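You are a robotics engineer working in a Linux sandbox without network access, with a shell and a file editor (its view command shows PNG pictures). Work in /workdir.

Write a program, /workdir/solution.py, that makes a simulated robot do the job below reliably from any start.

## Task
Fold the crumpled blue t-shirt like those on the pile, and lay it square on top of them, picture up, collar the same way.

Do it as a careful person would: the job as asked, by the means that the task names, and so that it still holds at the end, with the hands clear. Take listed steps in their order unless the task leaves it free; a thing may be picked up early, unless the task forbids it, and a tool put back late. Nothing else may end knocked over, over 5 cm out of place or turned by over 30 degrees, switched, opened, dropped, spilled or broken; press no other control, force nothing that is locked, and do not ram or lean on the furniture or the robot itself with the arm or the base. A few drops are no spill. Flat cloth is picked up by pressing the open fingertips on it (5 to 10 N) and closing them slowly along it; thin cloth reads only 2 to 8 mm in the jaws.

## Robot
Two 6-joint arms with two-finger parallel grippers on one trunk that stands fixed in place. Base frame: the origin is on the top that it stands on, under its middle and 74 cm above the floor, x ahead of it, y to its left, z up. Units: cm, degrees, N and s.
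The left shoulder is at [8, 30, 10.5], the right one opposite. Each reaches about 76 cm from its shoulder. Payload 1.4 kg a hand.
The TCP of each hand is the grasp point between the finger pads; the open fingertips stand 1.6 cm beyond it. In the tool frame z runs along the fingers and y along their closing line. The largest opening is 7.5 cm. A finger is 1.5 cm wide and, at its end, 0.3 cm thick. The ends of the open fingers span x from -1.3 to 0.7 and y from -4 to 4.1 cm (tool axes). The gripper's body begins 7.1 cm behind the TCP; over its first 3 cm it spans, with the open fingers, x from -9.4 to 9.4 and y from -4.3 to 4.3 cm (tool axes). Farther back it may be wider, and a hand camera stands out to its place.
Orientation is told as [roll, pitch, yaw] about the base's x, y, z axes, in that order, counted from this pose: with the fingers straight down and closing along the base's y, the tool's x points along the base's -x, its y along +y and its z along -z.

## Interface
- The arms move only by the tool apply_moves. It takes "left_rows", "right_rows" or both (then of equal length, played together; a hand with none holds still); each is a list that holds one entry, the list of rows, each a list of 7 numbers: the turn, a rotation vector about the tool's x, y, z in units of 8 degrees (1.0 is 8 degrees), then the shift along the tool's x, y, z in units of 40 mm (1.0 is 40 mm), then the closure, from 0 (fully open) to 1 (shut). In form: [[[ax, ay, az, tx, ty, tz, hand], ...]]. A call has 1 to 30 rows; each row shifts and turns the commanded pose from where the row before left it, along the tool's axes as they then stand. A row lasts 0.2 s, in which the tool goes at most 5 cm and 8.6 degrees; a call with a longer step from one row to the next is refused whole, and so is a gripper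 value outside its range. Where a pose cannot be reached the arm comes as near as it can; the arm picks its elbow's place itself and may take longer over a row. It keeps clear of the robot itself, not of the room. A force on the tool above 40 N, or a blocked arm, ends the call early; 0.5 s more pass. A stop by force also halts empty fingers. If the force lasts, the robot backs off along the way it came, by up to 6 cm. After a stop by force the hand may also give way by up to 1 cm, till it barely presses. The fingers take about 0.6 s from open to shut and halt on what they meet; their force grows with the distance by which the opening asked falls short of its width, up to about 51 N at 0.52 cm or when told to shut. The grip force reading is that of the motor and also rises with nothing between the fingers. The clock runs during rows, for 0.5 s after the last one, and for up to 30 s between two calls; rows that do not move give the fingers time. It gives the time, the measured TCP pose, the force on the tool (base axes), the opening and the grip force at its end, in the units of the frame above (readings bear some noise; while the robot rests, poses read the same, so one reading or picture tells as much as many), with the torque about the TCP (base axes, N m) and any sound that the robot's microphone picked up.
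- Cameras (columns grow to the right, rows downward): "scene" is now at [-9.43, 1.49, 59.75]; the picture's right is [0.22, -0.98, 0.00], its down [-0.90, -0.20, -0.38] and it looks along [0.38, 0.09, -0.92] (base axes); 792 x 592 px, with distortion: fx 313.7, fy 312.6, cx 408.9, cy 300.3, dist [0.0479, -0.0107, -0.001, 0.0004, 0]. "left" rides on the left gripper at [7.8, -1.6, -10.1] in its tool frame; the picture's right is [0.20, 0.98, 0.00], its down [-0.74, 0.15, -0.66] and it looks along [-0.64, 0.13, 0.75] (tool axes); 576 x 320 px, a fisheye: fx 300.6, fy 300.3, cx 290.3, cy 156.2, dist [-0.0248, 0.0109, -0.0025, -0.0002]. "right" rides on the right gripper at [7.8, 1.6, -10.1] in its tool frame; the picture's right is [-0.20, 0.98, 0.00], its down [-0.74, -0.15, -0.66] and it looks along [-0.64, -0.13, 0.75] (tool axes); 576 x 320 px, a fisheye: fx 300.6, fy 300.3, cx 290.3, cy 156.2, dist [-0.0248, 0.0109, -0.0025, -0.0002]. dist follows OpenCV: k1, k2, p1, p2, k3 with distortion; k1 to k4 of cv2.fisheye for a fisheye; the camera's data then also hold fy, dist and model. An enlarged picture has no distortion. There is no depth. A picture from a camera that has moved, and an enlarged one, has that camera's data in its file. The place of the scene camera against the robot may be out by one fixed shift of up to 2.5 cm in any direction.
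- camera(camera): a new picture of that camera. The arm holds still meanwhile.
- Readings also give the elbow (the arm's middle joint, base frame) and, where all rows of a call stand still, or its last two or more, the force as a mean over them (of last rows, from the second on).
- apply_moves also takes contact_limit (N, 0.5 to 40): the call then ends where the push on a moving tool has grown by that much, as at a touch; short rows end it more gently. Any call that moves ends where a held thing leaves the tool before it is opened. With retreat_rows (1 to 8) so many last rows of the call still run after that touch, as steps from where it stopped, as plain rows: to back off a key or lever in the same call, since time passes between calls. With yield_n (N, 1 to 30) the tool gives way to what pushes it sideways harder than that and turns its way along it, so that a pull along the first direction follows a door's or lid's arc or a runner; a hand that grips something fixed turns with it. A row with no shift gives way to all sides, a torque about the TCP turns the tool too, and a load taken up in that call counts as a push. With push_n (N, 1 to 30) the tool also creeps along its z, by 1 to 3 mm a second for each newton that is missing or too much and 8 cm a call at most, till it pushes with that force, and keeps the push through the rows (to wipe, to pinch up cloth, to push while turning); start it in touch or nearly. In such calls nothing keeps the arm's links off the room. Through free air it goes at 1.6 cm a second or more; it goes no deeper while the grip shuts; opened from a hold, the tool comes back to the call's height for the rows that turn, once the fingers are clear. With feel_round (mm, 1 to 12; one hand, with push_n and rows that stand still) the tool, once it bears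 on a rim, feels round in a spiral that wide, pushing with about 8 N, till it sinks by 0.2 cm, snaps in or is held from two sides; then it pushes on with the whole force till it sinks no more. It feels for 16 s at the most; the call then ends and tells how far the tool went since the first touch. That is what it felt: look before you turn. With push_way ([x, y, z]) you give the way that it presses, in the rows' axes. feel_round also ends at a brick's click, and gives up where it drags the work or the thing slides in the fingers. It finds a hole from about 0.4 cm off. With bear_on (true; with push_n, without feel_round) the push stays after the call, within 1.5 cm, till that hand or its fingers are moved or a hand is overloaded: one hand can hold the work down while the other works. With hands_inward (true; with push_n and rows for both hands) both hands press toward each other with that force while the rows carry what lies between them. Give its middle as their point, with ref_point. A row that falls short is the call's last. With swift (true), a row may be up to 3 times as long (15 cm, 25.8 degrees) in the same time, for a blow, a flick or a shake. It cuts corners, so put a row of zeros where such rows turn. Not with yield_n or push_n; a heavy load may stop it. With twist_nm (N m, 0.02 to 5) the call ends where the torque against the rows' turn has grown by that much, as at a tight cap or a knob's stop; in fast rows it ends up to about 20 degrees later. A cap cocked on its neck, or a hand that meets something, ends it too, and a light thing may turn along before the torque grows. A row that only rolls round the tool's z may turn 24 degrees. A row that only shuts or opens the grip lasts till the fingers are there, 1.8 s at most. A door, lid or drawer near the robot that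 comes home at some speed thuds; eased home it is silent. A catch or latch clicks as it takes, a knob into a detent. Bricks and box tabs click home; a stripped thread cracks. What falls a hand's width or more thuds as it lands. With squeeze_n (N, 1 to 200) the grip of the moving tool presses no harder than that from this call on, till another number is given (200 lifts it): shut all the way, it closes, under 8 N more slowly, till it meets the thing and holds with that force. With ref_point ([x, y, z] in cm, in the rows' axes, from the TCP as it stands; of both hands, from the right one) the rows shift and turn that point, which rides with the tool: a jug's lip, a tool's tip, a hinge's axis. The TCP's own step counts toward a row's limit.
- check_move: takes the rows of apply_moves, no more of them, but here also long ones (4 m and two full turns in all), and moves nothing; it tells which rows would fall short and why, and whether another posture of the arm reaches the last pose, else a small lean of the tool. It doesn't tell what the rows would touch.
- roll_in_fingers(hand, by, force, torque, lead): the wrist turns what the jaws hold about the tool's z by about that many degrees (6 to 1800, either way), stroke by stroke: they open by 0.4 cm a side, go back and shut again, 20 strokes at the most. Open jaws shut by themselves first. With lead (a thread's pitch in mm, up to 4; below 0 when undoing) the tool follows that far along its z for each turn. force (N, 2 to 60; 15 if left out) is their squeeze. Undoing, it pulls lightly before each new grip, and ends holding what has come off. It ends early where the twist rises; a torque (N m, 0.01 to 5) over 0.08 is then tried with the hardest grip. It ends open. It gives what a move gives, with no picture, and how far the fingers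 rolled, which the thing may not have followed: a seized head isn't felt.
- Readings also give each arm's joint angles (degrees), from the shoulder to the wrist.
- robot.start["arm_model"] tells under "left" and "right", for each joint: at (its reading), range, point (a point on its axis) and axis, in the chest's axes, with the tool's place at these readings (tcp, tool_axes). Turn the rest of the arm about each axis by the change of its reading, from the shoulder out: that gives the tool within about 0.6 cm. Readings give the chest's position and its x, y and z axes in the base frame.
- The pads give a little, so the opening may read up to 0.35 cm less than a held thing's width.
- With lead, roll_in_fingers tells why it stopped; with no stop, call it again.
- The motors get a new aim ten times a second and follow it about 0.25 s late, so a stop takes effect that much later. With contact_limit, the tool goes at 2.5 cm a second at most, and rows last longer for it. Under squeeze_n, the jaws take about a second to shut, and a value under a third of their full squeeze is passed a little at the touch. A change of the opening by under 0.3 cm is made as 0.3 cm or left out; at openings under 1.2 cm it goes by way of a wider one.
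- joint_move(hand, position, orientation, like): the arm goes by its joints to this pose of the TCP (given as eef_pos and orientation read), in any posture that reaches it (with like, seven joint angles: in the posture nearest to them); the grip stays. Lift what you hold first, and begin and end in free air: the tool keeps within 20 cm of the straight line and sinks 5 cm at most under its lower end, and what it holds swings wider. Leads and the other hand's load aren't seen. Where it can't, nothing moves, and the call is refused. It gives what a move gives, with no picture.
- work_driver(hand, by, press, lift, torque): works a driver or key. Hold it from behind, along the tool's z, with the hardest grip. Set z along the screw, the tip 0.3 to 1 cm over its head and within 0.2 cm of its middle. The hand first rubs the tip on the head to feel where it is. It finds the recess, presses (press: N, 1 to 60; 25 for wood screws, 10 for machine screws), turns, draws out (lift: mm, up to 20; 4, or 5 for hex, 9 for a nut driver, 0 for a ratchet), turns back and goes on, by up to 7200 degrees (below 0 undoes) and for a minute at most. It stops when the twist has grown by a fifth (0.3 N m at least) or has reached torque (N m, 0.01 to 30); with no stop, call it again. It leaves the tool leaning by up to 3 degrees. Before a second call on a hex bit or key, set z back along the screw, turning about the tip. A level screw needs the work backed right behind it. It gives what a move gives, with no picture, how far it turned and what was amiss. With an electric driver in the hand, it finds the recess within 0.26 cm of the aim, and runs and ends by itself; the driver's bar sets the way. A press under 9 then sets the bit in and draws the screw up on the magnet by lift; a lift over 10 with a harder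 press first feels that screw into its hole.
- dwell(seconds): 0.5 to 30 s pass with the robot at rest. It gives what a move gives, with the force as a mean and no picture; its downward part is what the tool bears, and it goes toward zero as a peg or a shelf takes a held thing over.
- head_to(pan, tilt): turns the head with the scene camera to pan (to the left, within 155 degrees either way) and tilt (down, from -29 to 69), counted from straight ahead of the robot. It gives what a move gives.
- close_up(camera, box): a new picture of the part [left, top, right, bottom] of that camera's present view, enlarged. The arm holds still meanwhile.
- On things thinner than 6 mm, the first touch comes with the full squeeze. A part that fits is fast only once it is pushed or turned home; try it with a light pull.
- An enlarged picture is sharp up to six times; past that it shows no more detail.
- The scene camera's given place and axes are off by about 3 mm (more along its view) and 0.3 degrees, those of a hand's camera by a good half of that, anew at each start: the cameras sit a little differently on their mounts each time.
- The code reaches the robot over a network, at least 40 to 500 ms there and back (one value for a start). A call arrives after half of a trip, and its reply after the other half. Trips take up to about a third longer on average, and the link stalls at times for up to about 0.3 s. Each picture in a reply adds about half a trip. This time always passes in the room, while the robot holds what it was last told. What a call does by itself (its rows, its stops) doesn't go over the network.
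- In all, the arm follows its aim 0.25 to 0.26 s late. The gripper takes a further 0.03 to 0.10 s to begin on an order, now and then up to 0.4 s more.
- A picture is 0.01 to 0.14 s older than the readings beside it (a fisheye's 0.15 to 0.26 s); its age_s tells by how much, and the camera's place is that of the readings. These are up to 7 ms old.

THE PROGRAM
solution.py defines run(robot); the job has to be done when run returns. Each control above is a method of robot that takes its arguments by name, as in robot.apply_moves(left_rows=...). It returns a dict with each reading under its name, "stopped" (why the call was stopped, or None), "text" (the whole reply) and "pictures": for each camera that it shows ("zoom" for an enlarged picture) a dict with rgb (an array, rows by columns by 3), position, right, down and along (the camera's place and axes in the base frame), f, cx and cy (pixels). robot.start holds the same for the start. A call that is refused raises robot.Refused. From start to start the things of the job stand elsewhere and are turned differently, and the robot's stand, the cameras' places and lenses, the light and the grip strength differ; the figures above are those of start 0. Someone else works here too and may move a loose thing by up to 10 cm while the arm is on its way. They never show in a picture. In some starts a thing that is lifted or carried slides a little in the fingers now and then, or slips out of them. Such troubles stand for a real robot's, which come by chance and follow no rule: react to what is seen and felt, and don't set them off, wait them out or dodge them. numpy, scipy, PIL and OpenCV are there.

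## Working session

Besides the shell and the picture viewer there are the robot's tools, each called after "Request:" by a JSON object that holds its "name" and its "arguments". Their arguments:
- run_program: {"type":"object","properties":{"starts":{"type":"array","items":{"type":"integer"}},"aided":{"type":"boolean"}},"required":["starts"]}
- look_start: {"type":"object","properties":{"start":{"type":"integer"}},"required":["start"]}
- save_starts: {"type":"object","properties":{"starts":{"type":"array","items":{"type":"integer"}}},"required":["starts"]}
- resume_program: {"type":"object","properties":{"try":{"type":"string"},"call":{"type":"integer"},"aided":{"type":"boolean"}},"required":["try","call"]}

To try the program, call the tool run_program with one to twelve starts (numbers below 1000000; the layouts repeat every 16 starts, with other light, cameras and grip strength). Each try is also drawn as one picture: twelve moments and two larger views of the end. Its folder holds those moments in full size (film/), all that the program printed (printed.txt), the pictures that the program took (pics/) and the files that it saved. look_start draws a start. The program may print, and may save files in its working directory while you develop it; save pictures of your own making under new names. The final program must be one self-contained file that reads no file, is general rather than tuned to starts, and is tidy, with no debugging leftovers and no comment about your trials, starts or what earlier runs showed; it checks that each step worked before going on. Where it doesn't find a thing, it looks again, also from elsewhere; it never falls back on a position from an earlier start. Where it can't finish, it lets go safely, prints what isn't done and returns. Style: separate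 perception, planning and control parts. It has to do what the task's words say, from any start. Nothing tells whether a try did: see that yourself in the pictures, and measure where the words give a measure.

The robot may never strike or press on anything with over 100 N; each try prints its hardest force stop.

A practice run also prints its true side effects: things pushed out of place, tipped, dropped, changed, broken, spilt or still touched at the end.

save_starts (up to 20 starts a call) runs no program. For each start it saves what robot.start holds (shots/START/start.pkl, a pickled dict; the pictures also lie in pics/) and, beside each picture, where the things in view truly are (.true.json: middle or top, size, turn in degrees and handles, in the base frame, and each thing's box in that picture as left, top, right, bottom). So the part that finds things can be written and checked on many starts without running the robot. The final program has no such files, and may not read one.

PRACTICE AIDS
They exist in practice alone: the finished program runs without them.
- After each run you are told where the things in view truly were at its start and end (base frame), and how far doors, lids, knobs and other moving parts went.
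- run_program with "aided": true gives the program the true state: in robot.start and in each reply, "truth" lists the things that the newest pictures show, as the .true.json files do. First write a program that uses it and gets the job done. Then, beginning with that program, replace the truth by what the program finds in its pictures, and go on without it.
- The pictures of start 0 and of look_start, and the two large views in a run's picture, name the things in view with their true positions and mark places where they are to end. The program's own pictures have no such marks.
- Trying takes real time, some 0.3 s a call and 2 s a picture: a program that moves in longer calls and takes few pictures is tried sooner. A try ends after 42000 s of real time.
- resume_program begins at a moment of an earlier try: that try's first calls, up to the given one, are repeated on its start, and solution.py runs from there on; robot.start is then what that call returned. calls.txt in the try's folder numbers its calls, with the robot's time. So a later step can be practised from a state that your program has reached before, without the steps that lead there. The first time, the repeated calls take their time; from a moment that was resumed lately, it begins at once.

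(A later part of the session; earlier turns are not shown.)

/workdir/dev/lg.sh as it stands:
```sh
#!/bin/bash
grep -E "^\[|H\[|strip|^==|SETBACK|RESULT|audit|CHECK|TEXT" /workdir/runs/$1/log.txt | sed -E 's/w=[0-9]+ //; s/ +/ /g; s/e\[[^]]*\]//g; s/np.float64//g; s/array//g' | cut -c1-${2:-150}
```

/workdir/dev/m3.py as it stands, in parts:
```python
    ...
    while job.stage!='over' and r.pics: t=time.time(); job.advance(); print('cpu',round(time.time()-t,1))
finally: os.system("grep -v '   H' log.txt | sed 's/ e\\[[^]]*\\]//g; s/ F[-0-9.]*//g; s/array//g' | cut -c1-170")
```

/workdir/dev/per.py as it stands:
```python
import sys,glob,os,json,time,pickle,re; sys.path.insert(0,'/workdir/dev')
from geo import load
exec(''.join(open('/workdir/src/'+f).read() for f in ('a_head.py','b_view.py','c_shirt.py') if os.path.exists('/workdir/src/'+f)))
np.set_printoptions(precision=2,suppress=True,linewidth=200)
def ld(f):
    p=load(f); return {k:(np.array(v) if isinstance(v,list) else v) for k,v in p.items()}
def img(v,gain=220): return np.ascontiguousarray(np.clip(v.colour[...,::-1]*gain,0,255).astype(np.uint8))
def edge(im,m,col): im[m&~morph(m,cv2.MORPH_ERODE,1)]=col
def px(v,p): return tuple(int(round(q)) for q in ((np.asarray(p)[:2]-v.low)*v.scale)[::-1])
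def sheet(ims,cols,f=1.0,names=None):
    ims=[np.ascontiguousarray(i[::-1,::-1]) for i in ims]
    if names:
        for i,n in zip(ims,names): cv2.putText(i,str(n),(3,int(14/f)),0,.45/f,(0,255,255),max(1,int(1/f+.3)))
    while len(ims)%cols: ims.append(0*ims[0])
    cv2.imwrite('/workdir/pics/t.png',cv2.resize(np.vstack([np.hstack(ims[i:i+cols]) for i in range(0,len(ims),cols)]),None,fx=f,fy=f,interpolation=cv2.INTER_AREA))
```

Request:
{"name": "run_program", "arguments": {"starts": [80,81,82,83,84,85,86,87,88,89,90,91], "aided": true}}

```text
start 80: the program ran to its end; ended at 353 s after 248 calls; force stops 0; side effects: none; picture: runs/053_start80/film.png
truly, at the start (base frame, cm): blue t-shirt middle [20.4, -3.6, 2.4], its own corners (two of the hem, then the upper outer ends) [[18.2, -5.6, 0.1], [20.7, -5.6, 0.1], [23.6, 0.8, 0.1], [22.9, -11.4, 0.7]], the middle of its top edge [17.5, 1.7, 1.0], 23% lying open; folded blue t-shirt middle [42.7, 21.7, 3.1], turned 46.0 degrees; folded blue t-shirt middle [43.3, 22.2, 1.0], turned 44.0 degrees
truly, at the end (base frame, cm): blue t-shirt middle [15.5, 1.7, 1.4], its own corners (two of the hem, then the upper outer ends) [[26.4, -14.1, 0.2], [28.7, 16.8, 0.2], [14.3, 22.0, 0.1], [15.3, -16.6, 2.7]], the middle of its top edge [11.4, 2.1, 0.6], 48% lying open; folded blue t-shirt middle [46.4, 18.4, 3.1], turned 47.0 degrees; folded blue t-shirt middle [45.1, 19.8, 1.0], turned 45.0 degrees
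Not done: the shirt is not folded and on the pile.

start 81: the program ran to its end; ended at 353 s after 217 calls; force stops 0; side effects: shirt is still touched; picture: runs/053_start81/film.png
truly, at the start (base frame, cm): blue t-shirt middle [26.2, -1.0, 2.4], its own corners (two of the hem, then the upper outer ends) [[25.0, -3.8, 0.1], [27.2, -2.8, 0.1], [27.3, 4.3, 0.1], [31.7, -7.2, 0.7]], the middle of its top edge [21.3, 2.6, 1.0], 24% lying open; folded blue t-shirt middle [46.2, 25.2, 3.1], turned 46.0 degrees; folded blue t-shirt middle [46.9, 25.7, 1.0], turned 44.0 degrees
truly, at the end (base frame, cm): blue t-shirt middle [15.6, 4.2, 1.1], its own corners (two of the hem, then the upper outer ends) [[34.0, -11.1, 0.4], [32.1, 20.4, 1.0], [15.1, 21.8, 0.5], [14.7, -13.4, 1.2]], the middle of its top edge [16.4, 4.6, 0.6], 63% lying open; folded blue t-shirt middle [46.5, 25.2, 3.1], turned 46.0 degrees; folded blue t-shirt middle [46.9, 25.7, 1.0], turned 44.0 degrees
Not done: the shirt is not folded and on the pile.

start 82: the program ran to its end; ended at 348 s after 201 calls; force stops 0; side effects: shirt is still touched; picture: runs/053_start82/film.png
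truly, at the start (base frame, cm): blue t-shirt middle [15.9, -4.8, 2.4], its own corners (two of the hem, then the upper outer ends) [[14.4, -7.5, 0.1], [16.8, -6.7, 0.1], [17.5, 0.4, 0.1], [20.7, -11.5, 0.7]], the middle of its top edge [11.5, -0.7, 1.0], 23% lying open; folded blue t-shirt middle [42.7, 21.7, 3.1], turned 46.0 degrees; folded blue t-shirt middle [43.3, 22.2, 1.0], turned 44.0 degrees
truly, at the end (base frame, cm): blue t-shirt middle [19.9, 6.7, 1.8], its own corners (two of the hem, then the upper outer ends) [[18.1, -14.9, 0.2], [21.8, -2.9, 0.2], [18.1, 21.7, 0.9], [11.7, 8.3, 0.6]], the middle of its top edge [17.3, 22.2, 1.6], 30% lying open; folded blue t-shirt middle [42.7, 21.6, 3.1], turned 46.0 degrees; folded blue t-shirt middle [43.3, 22.2, 1.0], turned 44.0 degrees
Not done: the shirt is not folded and on the pile.

start 83: the program ran to its end; ended at 366 s after 185 calls; force stops 0; side effects: shirt is still touched; picture: runs/053_start83/film.png
truly, at the start (base frame, cm): blue t-shirt middle [18.0, 1.6, 2.4], its own corners (two of the hem, then the upper outer ends) [[17.0, -1.2, 0.1], [19.2, 0.0, 0.1], [18.7, 7.0, 0.1], [24.0, -4.0, 0.7]], the middle of its top edge [12.9, 4.9, 1.0], 23% lying open; folded blue t-shirt middle [46.2, 25.2, 3.1], turned 46.0 degrees; folded blue t-shirt middle [46.9, 25.7, 1.0], turned 44.0 degrees
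truly, at the end (base frame, cm): blue t-shirt middle [15.7, 7.4, 1.4], its own corners (two of the hem, then the upper outer ends) [[33.9, -4.7, 0.2], [24.6, 25.3, 0.2], [11.1, 21.9, 0.2], [15.2, -14.2, 0.7]], the middle of its top edge [17.1, 7.2, 1.0], 47% lying open; folded blue t-shirt middle [46.2, 25.2, 3.1], turned 46.0 degrees; folded blue t-shirt middle [46.9, 25.7, 1.0], turned 44.0 degrees
Not done: the shirt is not folded and on the pile.

start 84: the program ran to its end; ended at 343 s after 225 calls; force stops 0; side effects: shirt is still touched; picture: runs/053_start84/film.png
truly, at the start (base frame, cm): blue t-shirt middle [17.6, -1.0, 2.4], its own corners (two of the hem, then the upper outer ends) [[16.1, -3.6, 0.1], [18.5, -2.9, 0.1], [19.4, 4.2, 0.1], [22.3, -7.8, 0.7]], the middle of its top edge [13.3, 3.2, 1.0], 24% lying open; folded blue t-shirt middle [46.2, 25.2, 3.1], turned 46.0 degrees; folded blue t-shirt middle [46.9, 25.7, 1.0], turned 44.0 degrees
truly, at the end (base frame, cm): blue t-shirt middle [13.6, 8.9, 1.9], its own corners (two of the hem, then the upper outer ends) [[21.6, -1.8, 0.2], [16.0, -11.8, 3.7], [11.0, 20.7, 0.3], [7.5, 18.7, 1.9]], the middle of its top edge [13.4, 21.9, 0.6], 28% lying open; folded blue t-shirt middle [46.2, 25.2, 3.1], turned 46.0 degrees; folded blue t-shirt middle [46.9, 25.7, 1.0], turned 44.0 degrees
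Not done: the shirt is not folded and on the pile.

start 85: the program ran to its end; ended at 344 s after 196 calls; force stops 0; side effects: shirt is still touched; picture: runs/053_start85/film.png
truly, at the start (base frame, cm): blue t-shirt middle [27.2, 3.4, 2.4], its own corners (two of the hem, then the upper outer ends) [[26.1, 0.6, 0.1], [28.3, 1.7, 0.1], [28.2, 8.8, 0.1], [32.9, -2.6, 0.7]], the middle of its top edge [22.3, 6.9, 1.0], 24% lying open; folded blue t-shirt middle [46.2, 25.2, 3.1], turned 46.0 degrees; folded blue t-shirt middle [46.9, 25.7, 1.0], turned 44.0 degrees
truly, at the end (base frame, cm): blue t-shirt middle [14.2, 5.7, 1.6], its own corners (two of the hem, then the upper outer ends) [[20.0, -9.7, 0.2], [16.1, -14.6, 1.7], [26.5, 6.5, 0.1], [13.9, 23.5, 0.2]], the middle of its top edge [14.9, 20.8, 1.8], 34% lying open; folded blue t-shirt middle [46.6, 25.3, 3.1], turned 46.0 degrees; folded blue t-shirt middle [46.8, 25.7, 1.0], turned 44.0 degrees
Not done: the shirt is not folded and on the pile.

start 86: the program ran to its end; ended at 348 s after 189 calls; force stops 0; side effects: shirt is still touched; picture: runs/053_start86/film.png
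truly, at the start (base frame, cm): blue t-shirt middle [19.8, -5.7, 2.4], its own corners (two of the hem, then the upper outer ends) [[17.8, -8.0, 0.1], [20.3, -7.7, 0.1], [22.6, -1.0, 0.1], [23.0, -13.3, 0.7]], the middle of its top edge [16.4, -0.7, 1.0], 24% lying open; folded blue t-shirt middle [46.2, 25.2, 3.1], turned 46.0 degrees; folded blue t-shirt middle [46.9, 25.7, 1.0], turned 44.0 degrees
truly, at the end (base frame, cm): blue t-shirt middle [22.5, 4.3, 1.5], its own corners (two of the hem, then the upper outer ends) [[18.4, -20.9, 1.4], [17.2, -2.0, 0.1], [24.7, 17.0, 0.1], [16.1, 8.0, 0.1]], the middle of its top edge [28.9, 20.0, 0.2], 32% lying open; folded blue t-shirt middle [46.2, 25.2, 3.1], turned 46.0 degrees; folded blue t-shirt middle [46.9, 25.7, 1.0], turned 44.0 degrees
Not done: the shirt is not folded and on the pile.

start 87: the program ran to its end; ended at 337 s after 165 calls; force stops 0; side effects: shirt is still touched; picture: runs/053_start87/film.png
truly, at the start (base frame, cm): blue t-shirt middle [22.9, -8.0, 2.4], its own corners (two of the hem, then the upper outer ends) [[21.1, -10.5, 0.1], [23.5, -10.0, 0.1], [25.2, -3.1, 0.1], [26.8, -15.3, 0.7]], the middle of its top edge [19.0, -3.4, 1.0], 23% lying open; folded blue t-shirt middle [46.2, 25.2, 3.1], turned 46.0 degrees; folded blue t-shirt middle [46.9, 25.7, 1.0], turned 44.0 degrees
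truly, at the end (base frame, cm): blue t-shirt middle [22.1, 3.4, 1.8], its own corners (two of the hem, then the upper outer ends) [[21.4, -7.0, 0.2], [19.5, -18.4, 1.1], [26.5, 4.4, 0.1], [16.0, 13.4, 0.1]], the middle of its top edge [24.7, 19.8, 0.1], 35% lying open; folded blue t-shirt middle [46.3, 25.2, 3.1], turned 46.0 degrees; folded blue t-shirt middle [46.9, 25.7, 1.0], turned 44.0 degrees
Not done: the shirt is not folded and on the pile.

start 88: the program ran to its end; ended at 336 s after 191 calls; force stops 0; side effects: shirt is still touched; picture: runs/053_start88/film.png
truly, at the start (base frame, cm): blue t-shirt middle [32.6, 6.7, 2.4], its own corners (two of the hem, then the upper outer ends) [[31.2, 4.1, 0.1], [33.6, 4.9, 0.1], [34.2, 11.9, 0.1], [37.5, 0.1, 0.7]], the middle of its top edge [28.2, 10.8, 1.0], 23% lying open; folded blue t-shirt middle [53.3, 32.3, 3.1], turned 46.0 degrees; folded blue t-shirt middle [54.0, 32.8, 1.0], turned 44.0 degrees
truly, at the end (base frame, cm): blue t-shirt middle [22.6, 6.4, 1.6], its own corners (two of the hem, then the upper outer ends) [[28.4, 0.3, 1.3], [23.4, -16.2, 0.2], [34.9, 9.2, 1.3], [28.1, 15.1, 0.1]], the middle of its top edge [20.0, 21.7, 0.4], 37% lying open; folded blue t-shirt middle [53.3, 32.3, 3.1], turned 46.0 degrees; folded blue t-shirt middle [53.9, 32.8, 1.0], turned 43.0 degrees
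Not done: the shirt is not folded and on the pile.

start 89: the program ran to its end; ended at 341 s after 212 calls; force stops 0; side effects: shirt is still touched; picture: runs/053_start89/film.png
truly, at the start (base frame, cm): blue t-shirt middle [33.7, 6.9, 2.4], its own corners (two of the hem, then the upper outer ends) [[32.5, 4.2, 0.1], [34.8, 5.2, 0.1], [34.9, 12.3, 0.1], [39.2, 0.7, 0.7]], the middle of its top edge [28.9, 10.6, 1.0], 23% lying open; folded blue t-shirt middle [53.3, 32.3, 3.1], turned 46.0 degrees; folded blue t-shirt middle [54.0, 32.8, 1.0], turned 44.0 degrees
truly, at the end (base frame, cm): blue t-shirt middle [15.0, 8.2, 1.7], its own corners (two of the hem, then the upper outer ends) [[11.8, -8.3, 0.2], [11.7, -10.4, 2.5], [18.4, 15.9, 2.0], [26.7, 15.0, 0.1]], the middle of its top edge [13.8, 23.0, 0.5], 34% lying open; folded blue t-shirt middle [53.1, 32.2, 3.1], turned 46.0 degrees; folded blue t-shirt middle [53.7, 32.7, 1.0], turned 44.0 degrees
Not done: the shirt is not folded and on the pile.

start 90: the program ran to its end; ended at 346 s after 194 calls; force stops 0; side effects: shirt is still touched; picture: runs/053_start90/film.png
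truly, at the start (base frame, cm): blue t-shirt middle [30.0, 9.1, 2.4], its own corners (two of the hem, then the upper outer ends) [[28.1, 6.7, 0.1], [30.6, 7.1, 0.1], [32.6, 13.9, 0.1], [33.6, 1.6, 0.7]], the middle of its top edge [26.4, 13.9, 1.0], 23% lying open; folded blue t-shirt middle [53.3, 32.3, 3.1], turned 46.0 degrees; folded blue t-shirt middle [54.0, 32.8, 1.0], turned 44.0 degrees
truly, at the end (base frame, cm): blue t-shirt middle [16.6, 9.8, 1.8], its own corners (two of the hem, then the upper outer ends) [[19.1, 7.7, 0.1], [13.7, -13.6, 3.2], [29.9, 3.7, 0.3], [13.4, 18.6, 0.3]], the middle of its top edge [19.4, 22.5, 0.3], 36% lying open; folded blue t-shirt middle [52.3, 31.6, 3.1], turned 47.0 degrees; folded blue t-shirt middle [53.0, 32.3, 1.0], turned 44.0 degrees
Not done: the shirt is not folded and on the pile.

start 91: the program ran to its end; ended at 344 s after 203 calls; force stops 0; side effects: shirt is still touched; picture: runs/053_start91/film.png
truly, at the start (base frame, cm): blue t-shirt middle [21.3, 5.4, 2.4], its own corners (two of the hem, then the upper outer ends) [[19.6, 2.9, 0.1], [22.0, 3.5, 0.1], [23.3, 10.5, 0.1], [25.6, -1.6, 0.7]], the middle of its top edge [17.1, 9.8, 1.0], 23% lying open; folded blue t-shirt middle [46.2, 25.2, 3.1], turned 46.0 degrees; folded blue t-shirt middle [46.9, 25.7, 1.0], turned 44.0 degrees
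truly, at the end (base frame, cm): blue t-shirt middle [16.4, 6.6, 1.6], its own corners (two of the hem, then the upper outer ends) [[12.0, -12.7, 1.9], [20.3, -7.8, 1.2], [16.6, 22.4, 0.1], [26.3, 5.3, 0.1]], the middle of its top edge [12.0, 21.2, 0.2], 32% lying open; folded blue t-shirt middle [46.2, 25.2, 3.1], turned 46.0 degrees; folded blue t-shirt middle [46.9, 25.7, 1.0], turned 44.0 degrees
Not done: the shirt is not folded and on the pile.
```

```bash
cd /workdir; for r in runs/053_*; do echo $r $(cat $r/marks.txt | python3 -c "
import sys,json
print(' '.join(f'{json.loads(l)[0]}:{json.loads(l)[1]}' for l in sys.stdin))"); grep -h -E "SETBACK|   packet|   fault|== .* (review|off)" $r/log.txt | sed 's/np.float64//g; s/<[^>]*>//g; s/array//g' | sed -E 's/([0-9]\.[0-9]{2})[0-9]+/\1/g' | cut -c1-210; done
```

```text
runs/053_start80 1:loose 2:tail 3:held 4:apex 5:heldhem 6:hem 7:held 8:apex 9:tail 10:held 11:apex 12:tail 13:held 14:apex 15:held 16:apex 17:held 18:apex 19:held 20:apex 21:heldhem 21:end
SETBACK stopped in row 4 (right hand): the held thing left the tool; the commanded pose is now the measured one
SETBACK the fingers caught no cloth
SETBACK the fingers caught no cloth
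runs/053_start81 1:loose 2:tail 3:held 4:apex 5:heldhem 6:hem 7:tuck 8:tuck 9:strip 10:packet 11:review 11:off 12:tail 13:tail 14:held 15:apex 16:heldhem 16:end
   packet [-10.1  -5.6] [10.2 16.8] 1.19 22.42 88.65
== 11 review {} t 254.5
   fault it lies askew {'print': .Print object at 0x7fc8027fb7d0>, 'overhang': (1.06), 'turn': (-8.59), 'offset': ([0.3, 0.4])} {'stripes': {0: ([46.4, 18. ]), 1: ([47.9, 19.9]), 2: ([50.1, 20.8]), 3: ([51.7, 2
== 11 off {'left': (([41. , 25.3]), ([-44.4,   0. ,   0. ]))} t 254.5
runs/053_start82 1:loose 2:tail 3:held 4:apex 5:heldhem 6:hem 7:tuck 8:tuck 9:strip 10:packet 11:review 11:off 12:tail 13:tail 14:tail 14:end
   packet [-10.   -5.7] [ 9.2 17.6] 1.93 22.98 92.38
== 11 review {} t 271.7
   fault it is not flush with the pile's edges {'print': .Print object at 0x7f44057ff050>, 'overhang': (1.85), 'turn': (2.21), 'offset': ([ 0.4, -0.3])} {'stripes': {0: ([44.5, 14. ]), 1: ([46.1, 15.9]), 2: ([4
== 11 off {'left': (([37.4, 21.6]), ([-44.9,   0. ,   0. ]))} t 271.7
runs/053_start83 1:loose 2:tail 3:heldhem 4:hem 5:tuck 6:loose 7:tail 8:heldhem 9:apex 10:held 11:apex 12:held 13:tail 14:heldhem 15:apex 16:again 17:heldhem 17:end
SETBACK stopped in row 2 (left hand): the arm was blocked (arm near the other arm); the commanded pose is now the measured one
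runs/053_start84 1:loose 2:tail 3:held 4:apex 5:heldhem 6:hem 7:tuck 8:tuck 9:strip 10:packet 11:review 11:off 12:tail 13:tail 14:again 15:held 16:apex 17:held 17:end
   packet [-9.6 -5.5] [ 9.8 16.8] 0.91 20.77 86.79
== 11 review {} t 230.6
   fault None {'print': .Print object at 0x7fc8186738d0>, 'overhang': (0.61), 'turn': (-3.04), 'offset': ([ 0.7, -0.2])} {'stripes': {0: ([47.4, 17.4]), 1: ([48.7, 19.3]), 2: ([50.6, 20.5]), 3: ([52.1, 22.4]), 
== 11 off {'left': (([40.8, 24.6]), ([-42.,   0.,   0.]))} t 230.6
runs/053_start85 1:loose 2:tail 3:held 4:apex 5:heldhem 6:hem 7:tuck 8:tuck 9:strip 10:packet 11:review 11:off 12:tail 13:tail 14:held 14:end
   packet [-9.3 -5.3] [ 9.7 17.2] 0.90 20.15 90.57
== 11 review {} t 265.7
   fault it lies askew {'print': .Print object at 0x7f17ed46f9d0>, 'overhang': (0.0), 'turn': (-7.24), 'offset': ([-0. , -0.8])} {'stripes': {0: ([47.1, 17.4]), 1: ([48.9, 18.9]), 2: ([50.8, 20.1]), 3: ([52.5, 
== 11 off {'left': (([41. , 25.3]), ([-44.9,   0. ,   0. ]))} t 265.7
runs/053_start86 1:loose 2:tail 3:held 4:apex 5:heldhem 6:hem 7:tuck 8:tuck 9:strip 10:packet 11:review 11:off 12:tail 13:tail 13:end
   packet [-9.1 -4.4] [10.  17.7] 1.88 22.10 85.69
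== 11 review {} t 289.5
   fault None {'print': .Print object at 0x7f6a441232d0>, 'overhang': (1.25), 'turn': (-1.61), 'offset': ([ 0.5, -0.8])} {'stripes': {0: ([48.1, 17. ]), 1: ([49.7, 18.9]), 2: ([51.7, 20.2]), 3: ([52.6, 22.4]), 
== 11 off {'left': (([41. , 25.1]), ([-44.,   0.,   0.]))} t 289.5
runs/053_start87 1:loose 2:tail 3:heldhem 4:hem 5:tuck 6:tuck 7:strip 8:packet 9:review 9:off 10:tail 11:tail 11:end
   packet [-10.2  -3.9] [ 9.6 17.6] 1.73 22.32 89.85
== 9 review {} t 275.1
   fault it lies askew {'print': .Print object at 0x7f33c91ffa50>, 'overhang': (0.51), 'turn': (-7.02), 'offset': ([-0.2, -1.4])} {'stripes': {0: ([47.5, 16.6]), 1: ([49.3, 18.3]), 2: ([51.3, 19.4]), 3: ([52.9,
== 9 off {'left': (([40.9, 25.1]), ([-44.3,   0. ,   0. ]))} t 275.1
runs/053_start88 1:loose 2:tail 3:held 4:apex 5:heldhem 6:hem 7:tuck 8:tuck 9:strip 10:packet 11:review 11:off 12:tail 13:tail 13:end
   packet [-9.2 -5.8] [10.1 17.1] 1.07 21.16 85.54
== 11 review {} t 274.1
   fault None {'print': .Print object at 0x7ff4bbcb7950>, 'overhang': (0.41), 'turn': (-2.09), 'offset': ([ 0.2, -0.5])} {'stripes': {0: ([54. , 24.1]), 1: ([55.7, 26. ]), 2: ([57.9, 27.2]), 3: ([59.5, 29.1]), 
== 11 off {'left': (([47.9, 32.3]), ([44.9,  0. ,  0. ]))} t 274.1
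runs/053_start89 1:loose 2:tail 3:held 4:apex 5:heldhem 6:hem 7:tuck 8:tuck 9:strip 10:packet 11:review 11:off 12:tail 13:held 14:apex 15:held 16:apex 16:end
   packet [-9.4 -5.1] [ 9.5 17.2] 0.98 20.48 92.34
== 11 review {} t 253.7
   fault it lies askew {'print': .Print object at 0x7f45acd1b350>, 'overhang': (0.0), 'turn': (-7.01), 'offset': ([-0.1, -1.1])} {'stripes': {0: ([54.2, 24. ]), 1: ([56.2, 25.8]), 2: ([58.4, 27. ]), 3: ([59.9, 
== 11 off {'left': (([48.1, 32.4]), ([45.,  0.,  0.]))} t 253.7
runs/053_start90 1:loose 2:tail 3:held 4:apex 5:heldhem 6:hem 7:tuck 8:tuck 9:strip 10:packet 11:review 11:off 12:tail 13:tail 14:held 14:end
   packet [-10.2  -6.3] [ 9.6 17.1] 1.43 22.16 91.67
== 11 review {} t 271.6
   fault None {'print': .Print object at 0x7fcd4a2f74d0>, 'overhang': (0.06), 'turn': (0.01), 'offset': ([0.6, 0.5])} {'stripes': {0: ([54.1, 24.8]), 1: ([54.9, 27. ]), 2: ([57. , 28.1]), 3: ([58.7, 30.4]), 4: 
== 11 off {'left': (([48. , 32.3]), ([45.,  0.,  0.]))} t 271.6
runs/053_start91 1:loose 2:tail 3:heldhem 4:apex 5:held 6:apex 7:heldhem 8:hem 9:tuck 10:loose 11:tail 12:held 13:apex 14:heldhem 15:hem 16:tuck 17:loose 18:tail 19:held 19:end
```

```bash
cd /workdir; python3 dev/st.py '053_*'
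```

```text
/053_start81 11 True over 1.1 turn -8.6 off [0.26 0.42] size [12.77  7.68] | true c [ 0.85 -0.77] corners [[-6.9, 10.2], [-9.5, -9.5], [8.9, -10.7], [10.1, 8.7]] top 7.7
/053_start82 11 True over 1.9 turn 2.2 off [ 0.43 -0.28] size [11.62  8.  ] | true c [ 1.25 -1.93] corners [[10.9, 6.5], [-8.8, 8.4], [-8.5, -10.7], [9.1, -11.3]] top 8.5
/053_start84 11 True over 0.6 turn -3.0 off [ 0.73 -0.25] size [12.67  7.96] | true c [ 1.02 -0.85] corners [[-6.8, 10.2], [-9.7, -9.0], [8.9, -11.2], [11.6, 7.5]] top 7.6
/053_start85 11 True over 0.0 turn -7.2 off [-0.   -0.75] size [11.97  7.96] | true c [ 0.04 -1.59] corners [[-8.2, 9.1], [-9.9, -10.1], [7.3, -12.1], [9.6, 8.2]] top 7.4
/053_start86 11 True over 1.3 turn -1.6 off [ 0.51 -0.82] size [12.49  7.89] | true c [ 1.05 -0.83] corners [[-6.5, 9.8], [-8.7, -9.4], [8.9, -10.5], [10.5, 9.1]] top 7.6
/053_start87 9 True over 0.5 turn -7.0 off [-0.23 -1.41] size [12.02  7.29] | true c [ 0.34 -1.25] corners [[-8.4, 10.0], [-9.7, -9.5], [7.6, -11.6], [10.5, 6.7]] top 7.8
/053_start88 11 True over 0.4 turn -2.1 off [ 0.21 -0.51] size [12.58  7.97] | true c [ 0.77 -1.23] corners [[10.9, 7.8], [-8.4, 8.9], [-7.8, -10.9], [9.5, -10.8]] top 7.6
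/053_start89 11 True over 0.0 turn -7.0 off [-0.09 -1.06] size [12.3   7.68] | true c [ 0.02 -1.38] corners [[-9.1, 8.0], [-9.5, -10.4], [7.5, -11.6], [9.6, 7.0]] top 7.5
/053_start90 11 True over 0.1 turn 0.0 off [0.55 0.55] size [12.31  7.96] | true c [ 0.33 -0.57] corners [[9.8, 9.7], [-11.0, 7.9], [-9.1, -9.7], [9.2, -10.6]] top 7.3
```

View /workdir/pics/t.png

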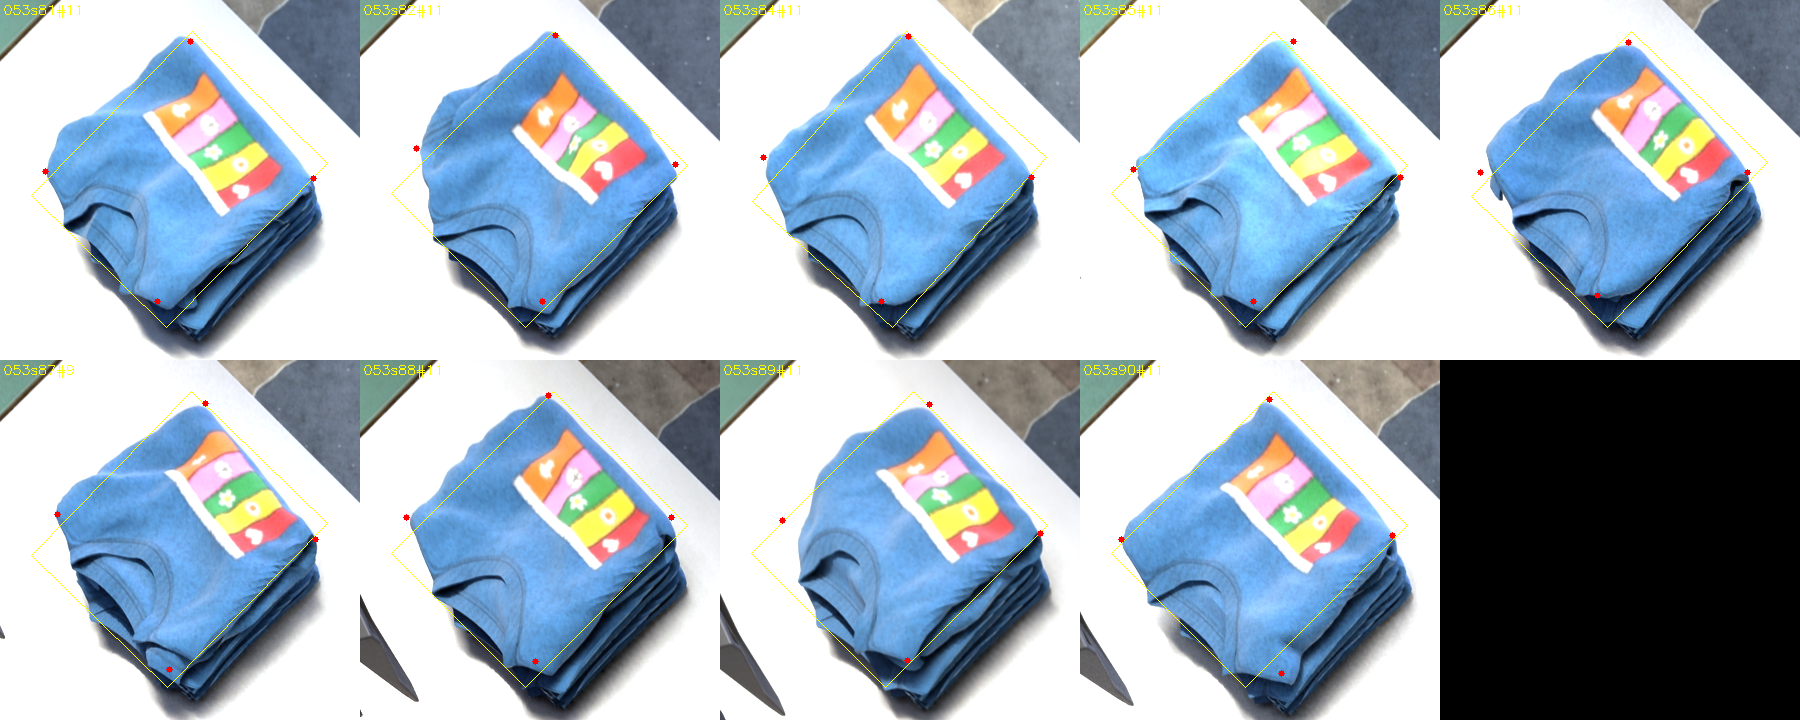

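```bash
cd /workdir; python3 dev/sk.py '053_start81,053_start85,053_start89,053_start90' | cut -c1-200
```

```text
053_start81 pile error [ 0.4 -0.2] -0.9
  stack>m L[ 7.6  4.6]  2.3 e-0.4 F 0.8 R[-4.1  4.4]  2.8 e 0.8 F-0.7 | fold [-8.8  9.4] y[ -9.6 -10.3] open [-6.3  7.9] N[ 1.9  9.7] H[-3.7  6.5] top 5.7
  unclamp L[ 12.7   4.9]  3.3 e-0.4 F-1.3 R[-8.8  4.5]  3.4 e 0.1 F 0.6 | fold [-8.9  9.2] y[ -9.8 -10.6] open [-7.5 10.1] N[  2.0  10.0] H[-3.4  6.5] top 4.2
  stroke> L[ 4.8  1.5]  1.3 e 0.3 F 1.2 R[-3.0  1.5]  2.0 e 0.6 F 1.3 | fold [-8.9  9.2] y[ -9.7 -10.5] open [-6.8  9.5] N[  2.2  10.2] H[-2.9  6.4] top 4.0
  stroke> L[ 5.4  1.6]  1.0 e-1.3 F 1.9 R[-4.1  1.8]  1.8 e 1.8 F 1.1 | fold [-8.9  9.1] y[ -9.6 -10.6] open [-6.5  9.8] N[ 2.7  9.9] H[-2.5  6.8] top 3.7
  stroke> L[ 4.5 -3.4]  1.2 e 0.2 F 1.1 R[-3.2 -3.5]  1.9 e 0.4 F 1.1 | fold [-8.8  9.2] y[ -9.5 -10.4] open [-6.8 10.5] N[  2.7  10.1] H[-2.6  6.8] top 3.6
  stroke> L[ 5.5 -3.5]  1.0 e-1.3 F 0.1 R[-4.1 -3.3]  1.7 e 1.8 F 0.8 | fold [-8.9  9.1] y[ -9.5 -10.8] open [-6.5 10.5] N[  2.9  10.0] H[-2.5  6.8] top 3.4
  stroke> L[ 4.7 -7.9]  1.1 e 0.3 F 2.7 R[-3.2 -7.9]  1.8 e 0.4 F 1.2 | fold [-8.8  9.2] y[ -9.7 -10.6] open [-6.5 10.6] N[  2.8  10.1] H[-2.6  6.8] top 3.5
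  stroke> L[ 5.7 -8.1]  1.1 e-0.9 F 1.5 R[-4.2 -7.8]  1.6 e 1.8 F 1.5 | fold [-9.2  9.1] y[ -9.6 -10.9] open [-6.5 10.6] N[  2.9  10.0] H[-2.5  6.8] top 3.5
  park>mo L[-7.9 21.8] 16.4 e 0.1 F 0.1 R[-53.5 -23.6] 16.5 e 0.6 F 0.1 | fold [-9.2  9.2] y[ -9.7 -11.0] open [-6.5 10.6] N[  2.9  10.0] H[-2.6  6.8] top 3.5
053_start85 pile error [ 0.2 -0.3] 2.3
  stack>m L[ 7.0  4.4]  2.2 e-1.1 F 0.6 R[-4.0  4.2]  3.0 e 0.8 F 0.5 | fold [-9.5  7.5] y[ -9.7 -12.1] open [-7.1  8.1] N[ 1.2  9.2] H[-2.3  6.4] top 5.1
  unclamp L[ 12.9   4.7]  3.2 e-0.1 F-1.1 R[-8.8  4.9]  3.4 e 0.1 F 0.3 | fold [-9.7  7.6] y[-10.2 -12.0] open [-7.8  9.8] N[ 0.9  9.5] H[-2.3  6.5] top 3.8
  stroke> L[ 4.5  1.5]  1.1 e 0.1 F 3.7 R[-3.2  1.7]  2.5 e 0.5 F 2.1 | fold [-9.6  7.6] y[ -9.9 -11.9] open [-7.8  9.6] N[ 1.4  9.5] H[-1.6  6.4] top 3.5
  stroke> L[ 5.3  1.4]  1.0 e-1.4 F 2.7 R[-3.6  1.8]  2.4 e 2.3 F 2.5 | fold [-9.6  7.5] y[ -9.9 -11.9] open [-7.6  9.9] N[ 1.9  9.3] H[-1.1  6.7] top 3.5
  stroke> L[ 4.5 -3.5]  1.2 e 0.1 F 3.8 R[-3.2 -3.3]  2.4 e 0.6 F 3.8 | fold [-9.3  7.6] y[ -9.5 -12.0] open [-7.8 10.0] N[ 1.7  9.6] H[-1.3  6.8] top 3.4
  stroke> L[ 5.3 -3.6]  1.1 e-1.3 F 2.8 R[-3.7 -3.3]  2.3 e 2.3 F 2.9 | fold [-9.4  7.5] y[ -9.7 -12.1] open [-7.7 10.0] N[ 1.8  9.5] H[-1.2  6.9] top 3.4
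  stroke> L[ 4.4 -8.0]  1.1 e 0.1 F 6.8 R[-3.3 -7.8]  2.2 e 0.4 F 2.7 | fold [-9.1  7.3] y[-10.0 -12.1] open [-7.7 10.1] N[ 1.7  9.6] H[-1.3  6.9] top 3.3
  stroke> L[ 5.3 -8.2]  1.2 e-1.3 F 4.2 R[-3.8 -7.9]  2.2 e 2.1 F 2.2 | fold [-9.5  7.5] y[-10.2 -12.4] open [-7.6 10.1] N[ 1.8  9.5] H[-1.2  6.9] top 3.3
  park>mo L[-7.7 21.5] 16.3 e 0.3 F 1.0 R[-54.0 -23.7] 16.4 e 0.1 F 0.3 | fold [-9.7  7.5] y[-10.2 -12.5] open [-7.7 10.1] N[ 1.8  9.5] H[-1.3  6.9] top 3.2
053_start89 pile error [ 0.2 -0.3] 0.7
  stack>m L[ 7.8  4.5]  2.1 e-0.2 F 1.6 R[-4.6  4.0]  3.5 e 0.3 F 1.2 | fold [-9.2  7.9] y[-10.0 -11.2] open [-9.2  7.0] N[-0.1  8.1] H[-5.1  5.1] top 6.4
  unclamp L[ 13.2   5.2]  3.5 e 0.1 F-1.0 R[-8.9  6.3]  3.3 e-0.1 F-1.0 | fold [-9.4  7.7] y[-10.0 -11.5] open [-8.6 10.3] N[ 0.8  9.0] H[-4.3  5.0] top 3.9
  stroke> L[ 4.5  1.8]  1.8 e 0.1 F 7.2 R[-3.4  2.0]  3.3 e 0.3 F 3.0 | fold [-9.4  7.7] y[ -9.9 -11.5] open [-8.8  9.7] N[ 1.1  9.0] H[-4.0  5.2] top 3.8
  stroke> L[ 5.2  1.8]  1.7 e-1.5 F 5.6 R[-4.2  2.1]  2.9 e 1.8 F 2.1 | fold [-9.4  7.6] y[ -9.9 -11.6] open [-8.7 10.2] N[ 1.4  8.7] H[-4.0  5.5] top 3.7
  stroke> L[ 4.5 -3.1]  1.6 e 0.2 F 2.3 R[-3.5 -2.8]  3.1 e 0.1 F 1.4 | fold [-9.4  7.6] y[ -9.9 -11.6] open [-8.7 10.0] N[ 1.4  8.8] H[-4.0  5.5] top 3.5
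  stroke> L[ 5.4 -3.3]  1.7 e-1.2 F 2.5 R[-4.3 -2.8]  2.6 e 1.7 F 2.0 | fold [-9.4  7.5] y[ -9.9 -11.9] open [-8.6 10.0] N[ 1.4  8.7] H[-3.7  5.6] top 3.3
  stroke> L[ 4.4 -7.7]  1.8 e 0.2 F 6.5 R[-3.7 -7.5]  2.8 e 0.1 F 1.3 | fold [-8.9  7.5] y[-10.4 -11.8] open [-8.6 10.1] N[ 1.4  8.7] H[-3.7  5.6] top 3.3
  stroke> L[ 6.1 -8.7]  3.4 e-0.4 F 5.0 R[-4.3 -7.6]  2.6 e 1.8 F 0.9 | fold [-9.3  7.5] y[-10.4 -11.9] open [-8.6 10.1] N[ 1.6  8.7] H[-3.7  5.6] top 3.3
  park>mo L[-17.6  21.9] 16.3 e 0.4 F 0.6 R[-64.1 -23.4] 16.6 e-0.0 F 1.2 | fold [-9.4  7.6] y[-10.4 -12.0] open [-8.6 10.1] N[ 1.6  8.7] H[-3.7  5.6] top 3.3
053_start90 pile error [ 0.2 -0.3] -1.1
  stack>m L[ 6.8  3.1]  2.2 e-1.2 F-0.2 R[-3.9  3.3]  4.1 e 1.1 F 2.2 | fold [-6.2 11.2] y[-10.7  -9.2] open [-8.3  7.5] N[-0.6  8.0] H[-3.6  5.1] top 5.9
  unclamp L[ 12.4   4.2]  3.4 e-0.1 F 0.1 R[-8.4  4.8]  3.9 e 0.5 F 0.5 | fold [-8.0 10.1] y[-10.0  -9.9] open [-9.7  9.4] N[  0.0  10.5] H[-4.7  5.7] top 3.3
  stroke> L[ 4.4  1.8]  0.9 e 0.2 F-0.7 R[-3.1  2.0]  3.7 e 0.6 F 3.1 | fold [-7.2 10.1] y[-10.6  -9.9] open [-9.8  9.0] N[-0.2 10.5] H[-4.9  5.7] top 3.5
  stroke> L[ 5.5  1.4]  0.8 e-1.1 F 0.3 R[-4.1  1.9]  3.5 e 2.0 F 3.0 | fold [-8.1 10.1] y[ -9.9 -10.1] open [-10.0   9.7] N[  0.5  10.1] H[-4.7  6.3] top 3.1
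  stroke> L[ 4.3 -3.3]  1.1 e 0.2 F-0.4 R[-3.2 -3.0]  3.6 e 0.6 F 2.7 | fold [-8.3 10.1] y[ -9.5 -10.1] open [-10.0  10.0] N[  0.5  10.2] H[-4.6  6.4] top 3.2
  stroke> L[ 5.9 -3.6]  0.9 e-0.6 F 0.0 R[-3.8 -3.0]  3.3 e 2.3 F 2.6 | fold [-8.4  9.9] y[ -9.8 -10.4] open [-9.9 10.1] N[  0.6  10.3] H[-4.6  6.4] top 3.2
  stroke> L[ 4.2 -7.9]  0.8 e 0.2 F 0.7 R[-3.3 -7.7]  3.4 e 0.6 F 3.3 | fold [-7.1  9.9] y[-10.9 -10.4] open [-9.8 10.1] N[  0.7  10.3] H[-4.6  6.4] top 3.2
  stroke> L[ 6.2 -8.2]  1.0 e-0.3 F 1.0 R[-4.4 -7.7]  3.1 e 1.8 F 2.5 | fold [-8.3  9.3] y[-10.5 -10.9] open [-10.6  10.1] N[  0.8  10.2] H[-4.5  6.4] top 3.1
  park>mo L[-17.8  21.9] 16.4 e 0.2 F 0.3 R[-64.1 -23.2] 16.5 e 0.1 F-1.8 | fold [-9.0  9.3] y[ -9.8 -11.1] open [-10.6  10.2] N[  0.9  10.3] H[-4.5  6.4] top 3.1
```

```bash
cd /workdir; python3 dev/see.py 7 5 053_start80; grep -n -E "^==|SETBACK|PILE \[\(" runs/053_start80/log.txt | sed 's/ e\[[^]]*\]//g; s/ F[-0-9.]*//g; s/array//g' | awk '{k=$0; sub(/.*PILE/,"",k); if ($0 ~ /==|SETBACK/ || k!=last) print; if ($0 ~ /PILE/) last=k}' | cut -c1-230 | head -70
```

```text
1:[park>move] t=2.5 w=1 | l [25.2 34.8 20.6] a[14 20  0] w4.0 | r [ 25.7 -29.9  20.5] a[ 0 20  0] w4.0  PILE [([42.7, 21.7, 3.1], 46.0), ([43.3, 22.2, 1.0], 44.0)]
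9:== 1 loose {'right': (([ 18.5, -12.7]), ([99.2,  0. ,  0. ]))} t 4.2
18:== 2 tail {'left': (([22.5, 21.6]), ([-105.7,    0. ,    0. ]))} t 24.9
30:== 3 held {} t 44.5
36:== 4 apex {'left': (([26.4, 12. ]), ([-129.7,    0. ,    0. ]))} t 49.1
55:== 5 heldhem {} t 73.7
62:== 6 hem {'right': (([ 25.6, -12.8]), ([21.8,  0. ,  0. ])), 'left': (([27. , 12.9]), ([-28.2,   0. ,   0. ]))} t 78.1
76:SETBACK stopped in row 4 (right hand): the held thing left the tool; the commanded pose is now the measured one
93:== 7 held {} t 109.0
101:== 8 apex {'left': (([32.2, 29.3]), ([27.9,  0. ,  0. ]))} t 114.4
102:[press_and_close>move] t=117.0 w=1318 | l [32.5 29.8  3.6] a[28  0  0] w3.2 | r [ 13.6 -15.5   2.8] a[ 5  8 15] w0.1  PILE [([42.9, 21.6, 3.0], 47.0), ([43.4, 22.2, 1.0], 44.0)]
104:[pinch>press_and_close] t=119.7 w=1352 | l [32.2 29.4 -0.1] a[28  0  0] w0.0 | r [ 13.6 -15.5   2.8] a[ 5  8 15] w0.1  PILE [([43.5, 22.1, 1.0], 44.0), ([43.5, 21.1, 3.1], 46.0)]
106:[pinch>unpinch] t=121.5 w=1363 | l [31.7 30.2  0.1] a[28  0  0] w3.15 | r [ 13.6 -15.5   2.7] a[ 5  8 15] w0.1  PILE [([43.6, 21.8, 1.0], 44.0), ([43.6, 20.8, 3.1], 46.0)]
108:[press_and_close>move] t=122.4 w=1374 | l [32.  29.6  1.5] a[28  0  0] w3.95 | r [ 13.6 -15.5   2.7] a[ 5  8 15] w0.1  PILE [([43.6, 21.8, 1.0], 44.0), ([43.9, 20.4, 3.1], 46.0)]
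112:[pinch>unpinch] t=127.1 w=1409 | l [33.  28.9 -0. ] a[28  0  0] w3.15 | r [ 13.6 -15.5   2.7] a[ 5  8 15] w0.1  PILE [([44.2, 21.1, 1.0], 44.0), ([44.7, 19.5, 3.1], 47.0)]
114:[press_and_close>move] t=128.1 w=1415 | l [31.7 29.1  1.2] a[28  1  0] w4.85 | r [ 13.6 -15.5   2.7] a[ 5  8 15] w0.1  PILE [([44.7, 20.5, 1.0], 45.0), ([45.3, 18.9, 3.1], 48.0)]
120:SETBACK the fingers caught no cloth
123:[park>move] t=136.2 w=1427 | l [24.9 34.8 20. ] a[14 20  0] w4.03 | r [ 13.6 -15.6   2.6] a[ 5  8 15] w0.1  PILE [([45.3, 18.9, 3.1], 48.0), ([44.7, 20.5, 1.0], 45.0)]
131:== 9 tail {'left': (([30.9, 27.5]), ([-65.1,   0. ,   0. ]))} t 147.7
133:[press_and_close>move] t=151.7 w=1447 | l [31.1 27.4  3.3] a[-65   0   0] w3.12 | r [ 21.1 -19.6   2.2] a[72 28  0] w0.1  PILE [([44.7, 20.5, 1.0], 45.0), ([45.3, 18.9, 3.1], 48.0)]
137:[show_tail>move] t=159.4 w=1564 | l [37.4 26.1 40.8] a[-23  54  12] w0.23 | r [ 37.4 -21.8  41. ] a[23 55 -7] w0.1  PILE [([45.3, 18.9, 3.1], 48.0), ([44.7, 20.5, 1.0], 45.0)]
139:[show_tail>move] t=164.5 w=1626 | l [13.6 19.6  2.7] a[ -6   6 -15] w0.23 | r [ 13.6 -15.4   2.8] a[ 5  8 15] w0.1  PILE [([44.7, 20.5, 1.0], 45.0), ([45.3, 18.9, 3.1], 48.0)]
141:== 10 held {} t 164.5
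145:[park>move] t=169.1 w=1678 | l [24.8 34.5 20.3] a[14 20  0] w3.83 | r [ 13.6 -15.4   2.8] a[ 5  8 15] w0.1  PILE [([45.3, 18.9, 3.1], 48.0), ([44.7, 20.5, 1.0], 45.0)]
149:== 11 apex {'left': (([33.6, 30.6]), ([24.1,  0. ,  0. ]))} t 169.9
150:[press_and_close>move] t=172.5 w=1690 | l [33.8 31.1  2.9] a[24  0  0] w3.23 | r [ 13.6 -15.4   2.8] a[ 5  8 15] w0.1  PILE [([44.7, 20.5, 1.0], 45.0), ([45.3, 18.9, 3.1], 48.0)]
162:[press_and_close>move] t=183.5 w=1842 | l [33.6 30.3  1.4] a[24  1  0] w4.75 | r [ 13.6 -15.4   2.7] a[ 5  8 15] w0.1  PILE [([45.1, 19.8, 1.0], 45.0), ([45.8, 18.2, 3.1], 47.0)]
168:SETBACK the fingers caught no cloth
171:[park>move] t=191.6 w=1973 | l [25.1 34.8 20.2] a[14 20  0] w4.08 | r [ 13.6 -15.4   2.7] a[ 5  8 15] w0.1  PILE [([45.8, 18.2, 3.1], 47.0), ([45.1, 19.8, 1.0], 45.0)]
179:== 12 tail {'left': (([31.8, 29.6]), ([-88.3,   0. ,   0. ]))} t 202.9
181:[press_and_close>move] t=207.5 w=1998 | l [31.9 29.5  2.9] a[-88   0   0] w3.17 | r [ 20.9 -19.6   2.2] a[72 28  0] w0.1  PILE [([45.1, 19.8, 1.0], 45.0), ([45.8, 18.2, 3.1], 47.0)]
185:[show_tail>move] t=215.1 w=2162 | l [37.3 27.1 40.7] a[-22  54  13] w0.2 | r [ 37.5 -23.3  41. ] a[23 55 -8] w0.1  PILE [([45.8, 18.2, 3.1], 47.0), ([45.1, 19.8, 1.0], 45.0)]
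187:[show_tail>move] t=220.5 w=2228 | l [13.6 19.6  2.7] a[ -6   6 -15] w0.2 | r [ 13.5 -15.4   2.6] a[ 5  8 15] w0.1  PILE [([45.1, 19.8, 1.0], 45.0), ([45.8, 18.2, 3.1], 47.0)]
189:== 13 held {} t 220.5
197:== 14 apex {'right': (([32.2, 28.9]), ([74.9, 40. ,  0. ]))} t 226.0
202:[show_tail>move] t=243.2 w=2648 | l [35.9 12.8 38.9] a[-19  52 -10] w0.2 | r [37.1 -5.8 39. ] a[33 54  3] w0.28  PILE [([46.4, 18.4, 3.1], 47.0), ([45.1, 19.8, 1.0], 45.0)]
216:[show_tail>move] t=254.9 w=2769 | l [14.1 16.1  3.2] a[ -6   7 -15] w0.2 | r [ 14.2 -11.9   3.5] a[ 5  8 15] w0.25  PILE [([45.1, 19.8, 1.0], 45.0), ([46.4, 18.4, 3.1], 47.0)]
218:== 15 held {} t 254.9
222:[park>move] t=259.4 w=2827 | l [24.9 34.6 20.2] a[14 20  0] w4.1 | r [ 13.7 -12.7   3.1] a[ 5  8 15] w0.25  PILE [([46.4, 18.4, 3.1], 47.0), ([45.1, 19.8, 1.0], 45.0)]
226:== 16 apex {'left': (([21.1, 15.5]), ([31.3,  0. ,  0. ]))} t 260.3
227:[press_and_close>move] t=263.4 w=2875 | l [21.4 15.6  2.9] a[31  0  0] w3.1 | r [ 13.7 -12.7   3.1] a[ 5  8 15] w0.25  PILE [([45.1, 19.8, 1.0], 45.0), ([46.4, 18.4, 3.1], 47.0)]
231:[show_tail>move] t=271.4 w=2977 | l [37.3 16.9 40.9] a[-24  55   2] w0.17 | r [ 37.2 -13.1  40.7] a[25 56  3] w0.25  PILE [([46.4, 18.4, 3.1], 47.0), ([45.1, 19.8, 1.0], 45.0)]
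241:[show_tail>move] t=281.1 w=3063 | l [13.8 19.2  2.9] a[ -6   6 -15] w0.17 | r [ 13.7 -15.1   3.1] a[ 5  8 15] w0.25  PILE [([45.1, 19.8, 1.0], 45.0), ([46.4, 18.4, 3.1], 47.0)]
243:== 17 held {} t 281.1
251:== 18 apex {'right': (([ 25.1, -12.1]), ([-1.4,  0. ,  0. ]))} t 286.5
256:[show_tail>move] t=298.1 w=3248 | l [37.4 18.7 40.9] a[-24  55   4] w0.17 | r [ 37.3 -14.5  41. ] a[25 55  1] w0.33  PILE [([46.4, 18.4, 3.1], 47.0), ([45.1, 19.8, 1.0], 45.0)]
264:[show_tail>move] t=306.6 w=3336 | l [13.7 19.6  2.7] a[ -6   5 -15] w0.17 | r [ 13.7 -15.6   2.7] a[ 5  8 15] w0.3  PILE [([45.1, 19.8, 1.0], 45.0), ([46.4, 18.4, 3.1], 47.0)]
266:== 19 held {} t 306.6
270:[park>move] t=315.7 w=3451 | l [24.8 34.5 20.2] a[14 20  0] w4.0 | r [ 13.6 -15.6   2.7] a[ 5  8 15] w0.3  PILE [([46.4, 18.4, 3.1], 47.0), ([45.1, 19.8, 1.0], 45.0)]
274:== 20 apex {'left': (([23.4, 10.3]), ([-125.7,    0. ,    0. ]))} t 316.5
275:[press_and_close>move] t=322.2 w=3551 | l [23.3 10.1  2.9] a[-126    0    0] w3.1 | r [ 13.7 -15.6   2.7] a[ 5  8 15] w0.3  PILE [([45.1, 19.8, 1.0], 45.0), ([46.4, 18.4, 3.1], 47.0)]
279:[show_tail>move] t=330.8 w=3697 | l [37.3 15.7 40.9] a[-25  55   1] w0.28 | r [ 37.5 -12.   41. ] a[25 56  6] w0.3  PILE [([46.4, 18.4, 3.1], 47.0), ([45.1, 19.8, 1.0], 45.0)]
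291:[show_tail>move] t=342.0 w=3867 | l [13.5 19.4  2.7] a[ -6   7 -15] w0.28 | r [ 13.6 -15.4   2.8] a[ 5  8 15] w0.3  PILE [([45.1, 19.8, 1.0], 45.0), ([46.4, 18.4, 3.1], 47.0)]
293:== 21 heldhem {} t 342.0
298:[park>move] t=351.2 w=3984 | l [24.9 34.5 20.4] a[14 20  0] w4.08 | r [ 25.4 -29.6  20.3] a[ 0 20  0] w3.95  PILE [([46.4, 18.4, 3.1], 47.0), ([45.1, 19.8, 1.0], 45.0)]
304:== 21 end {} t 352.8
```

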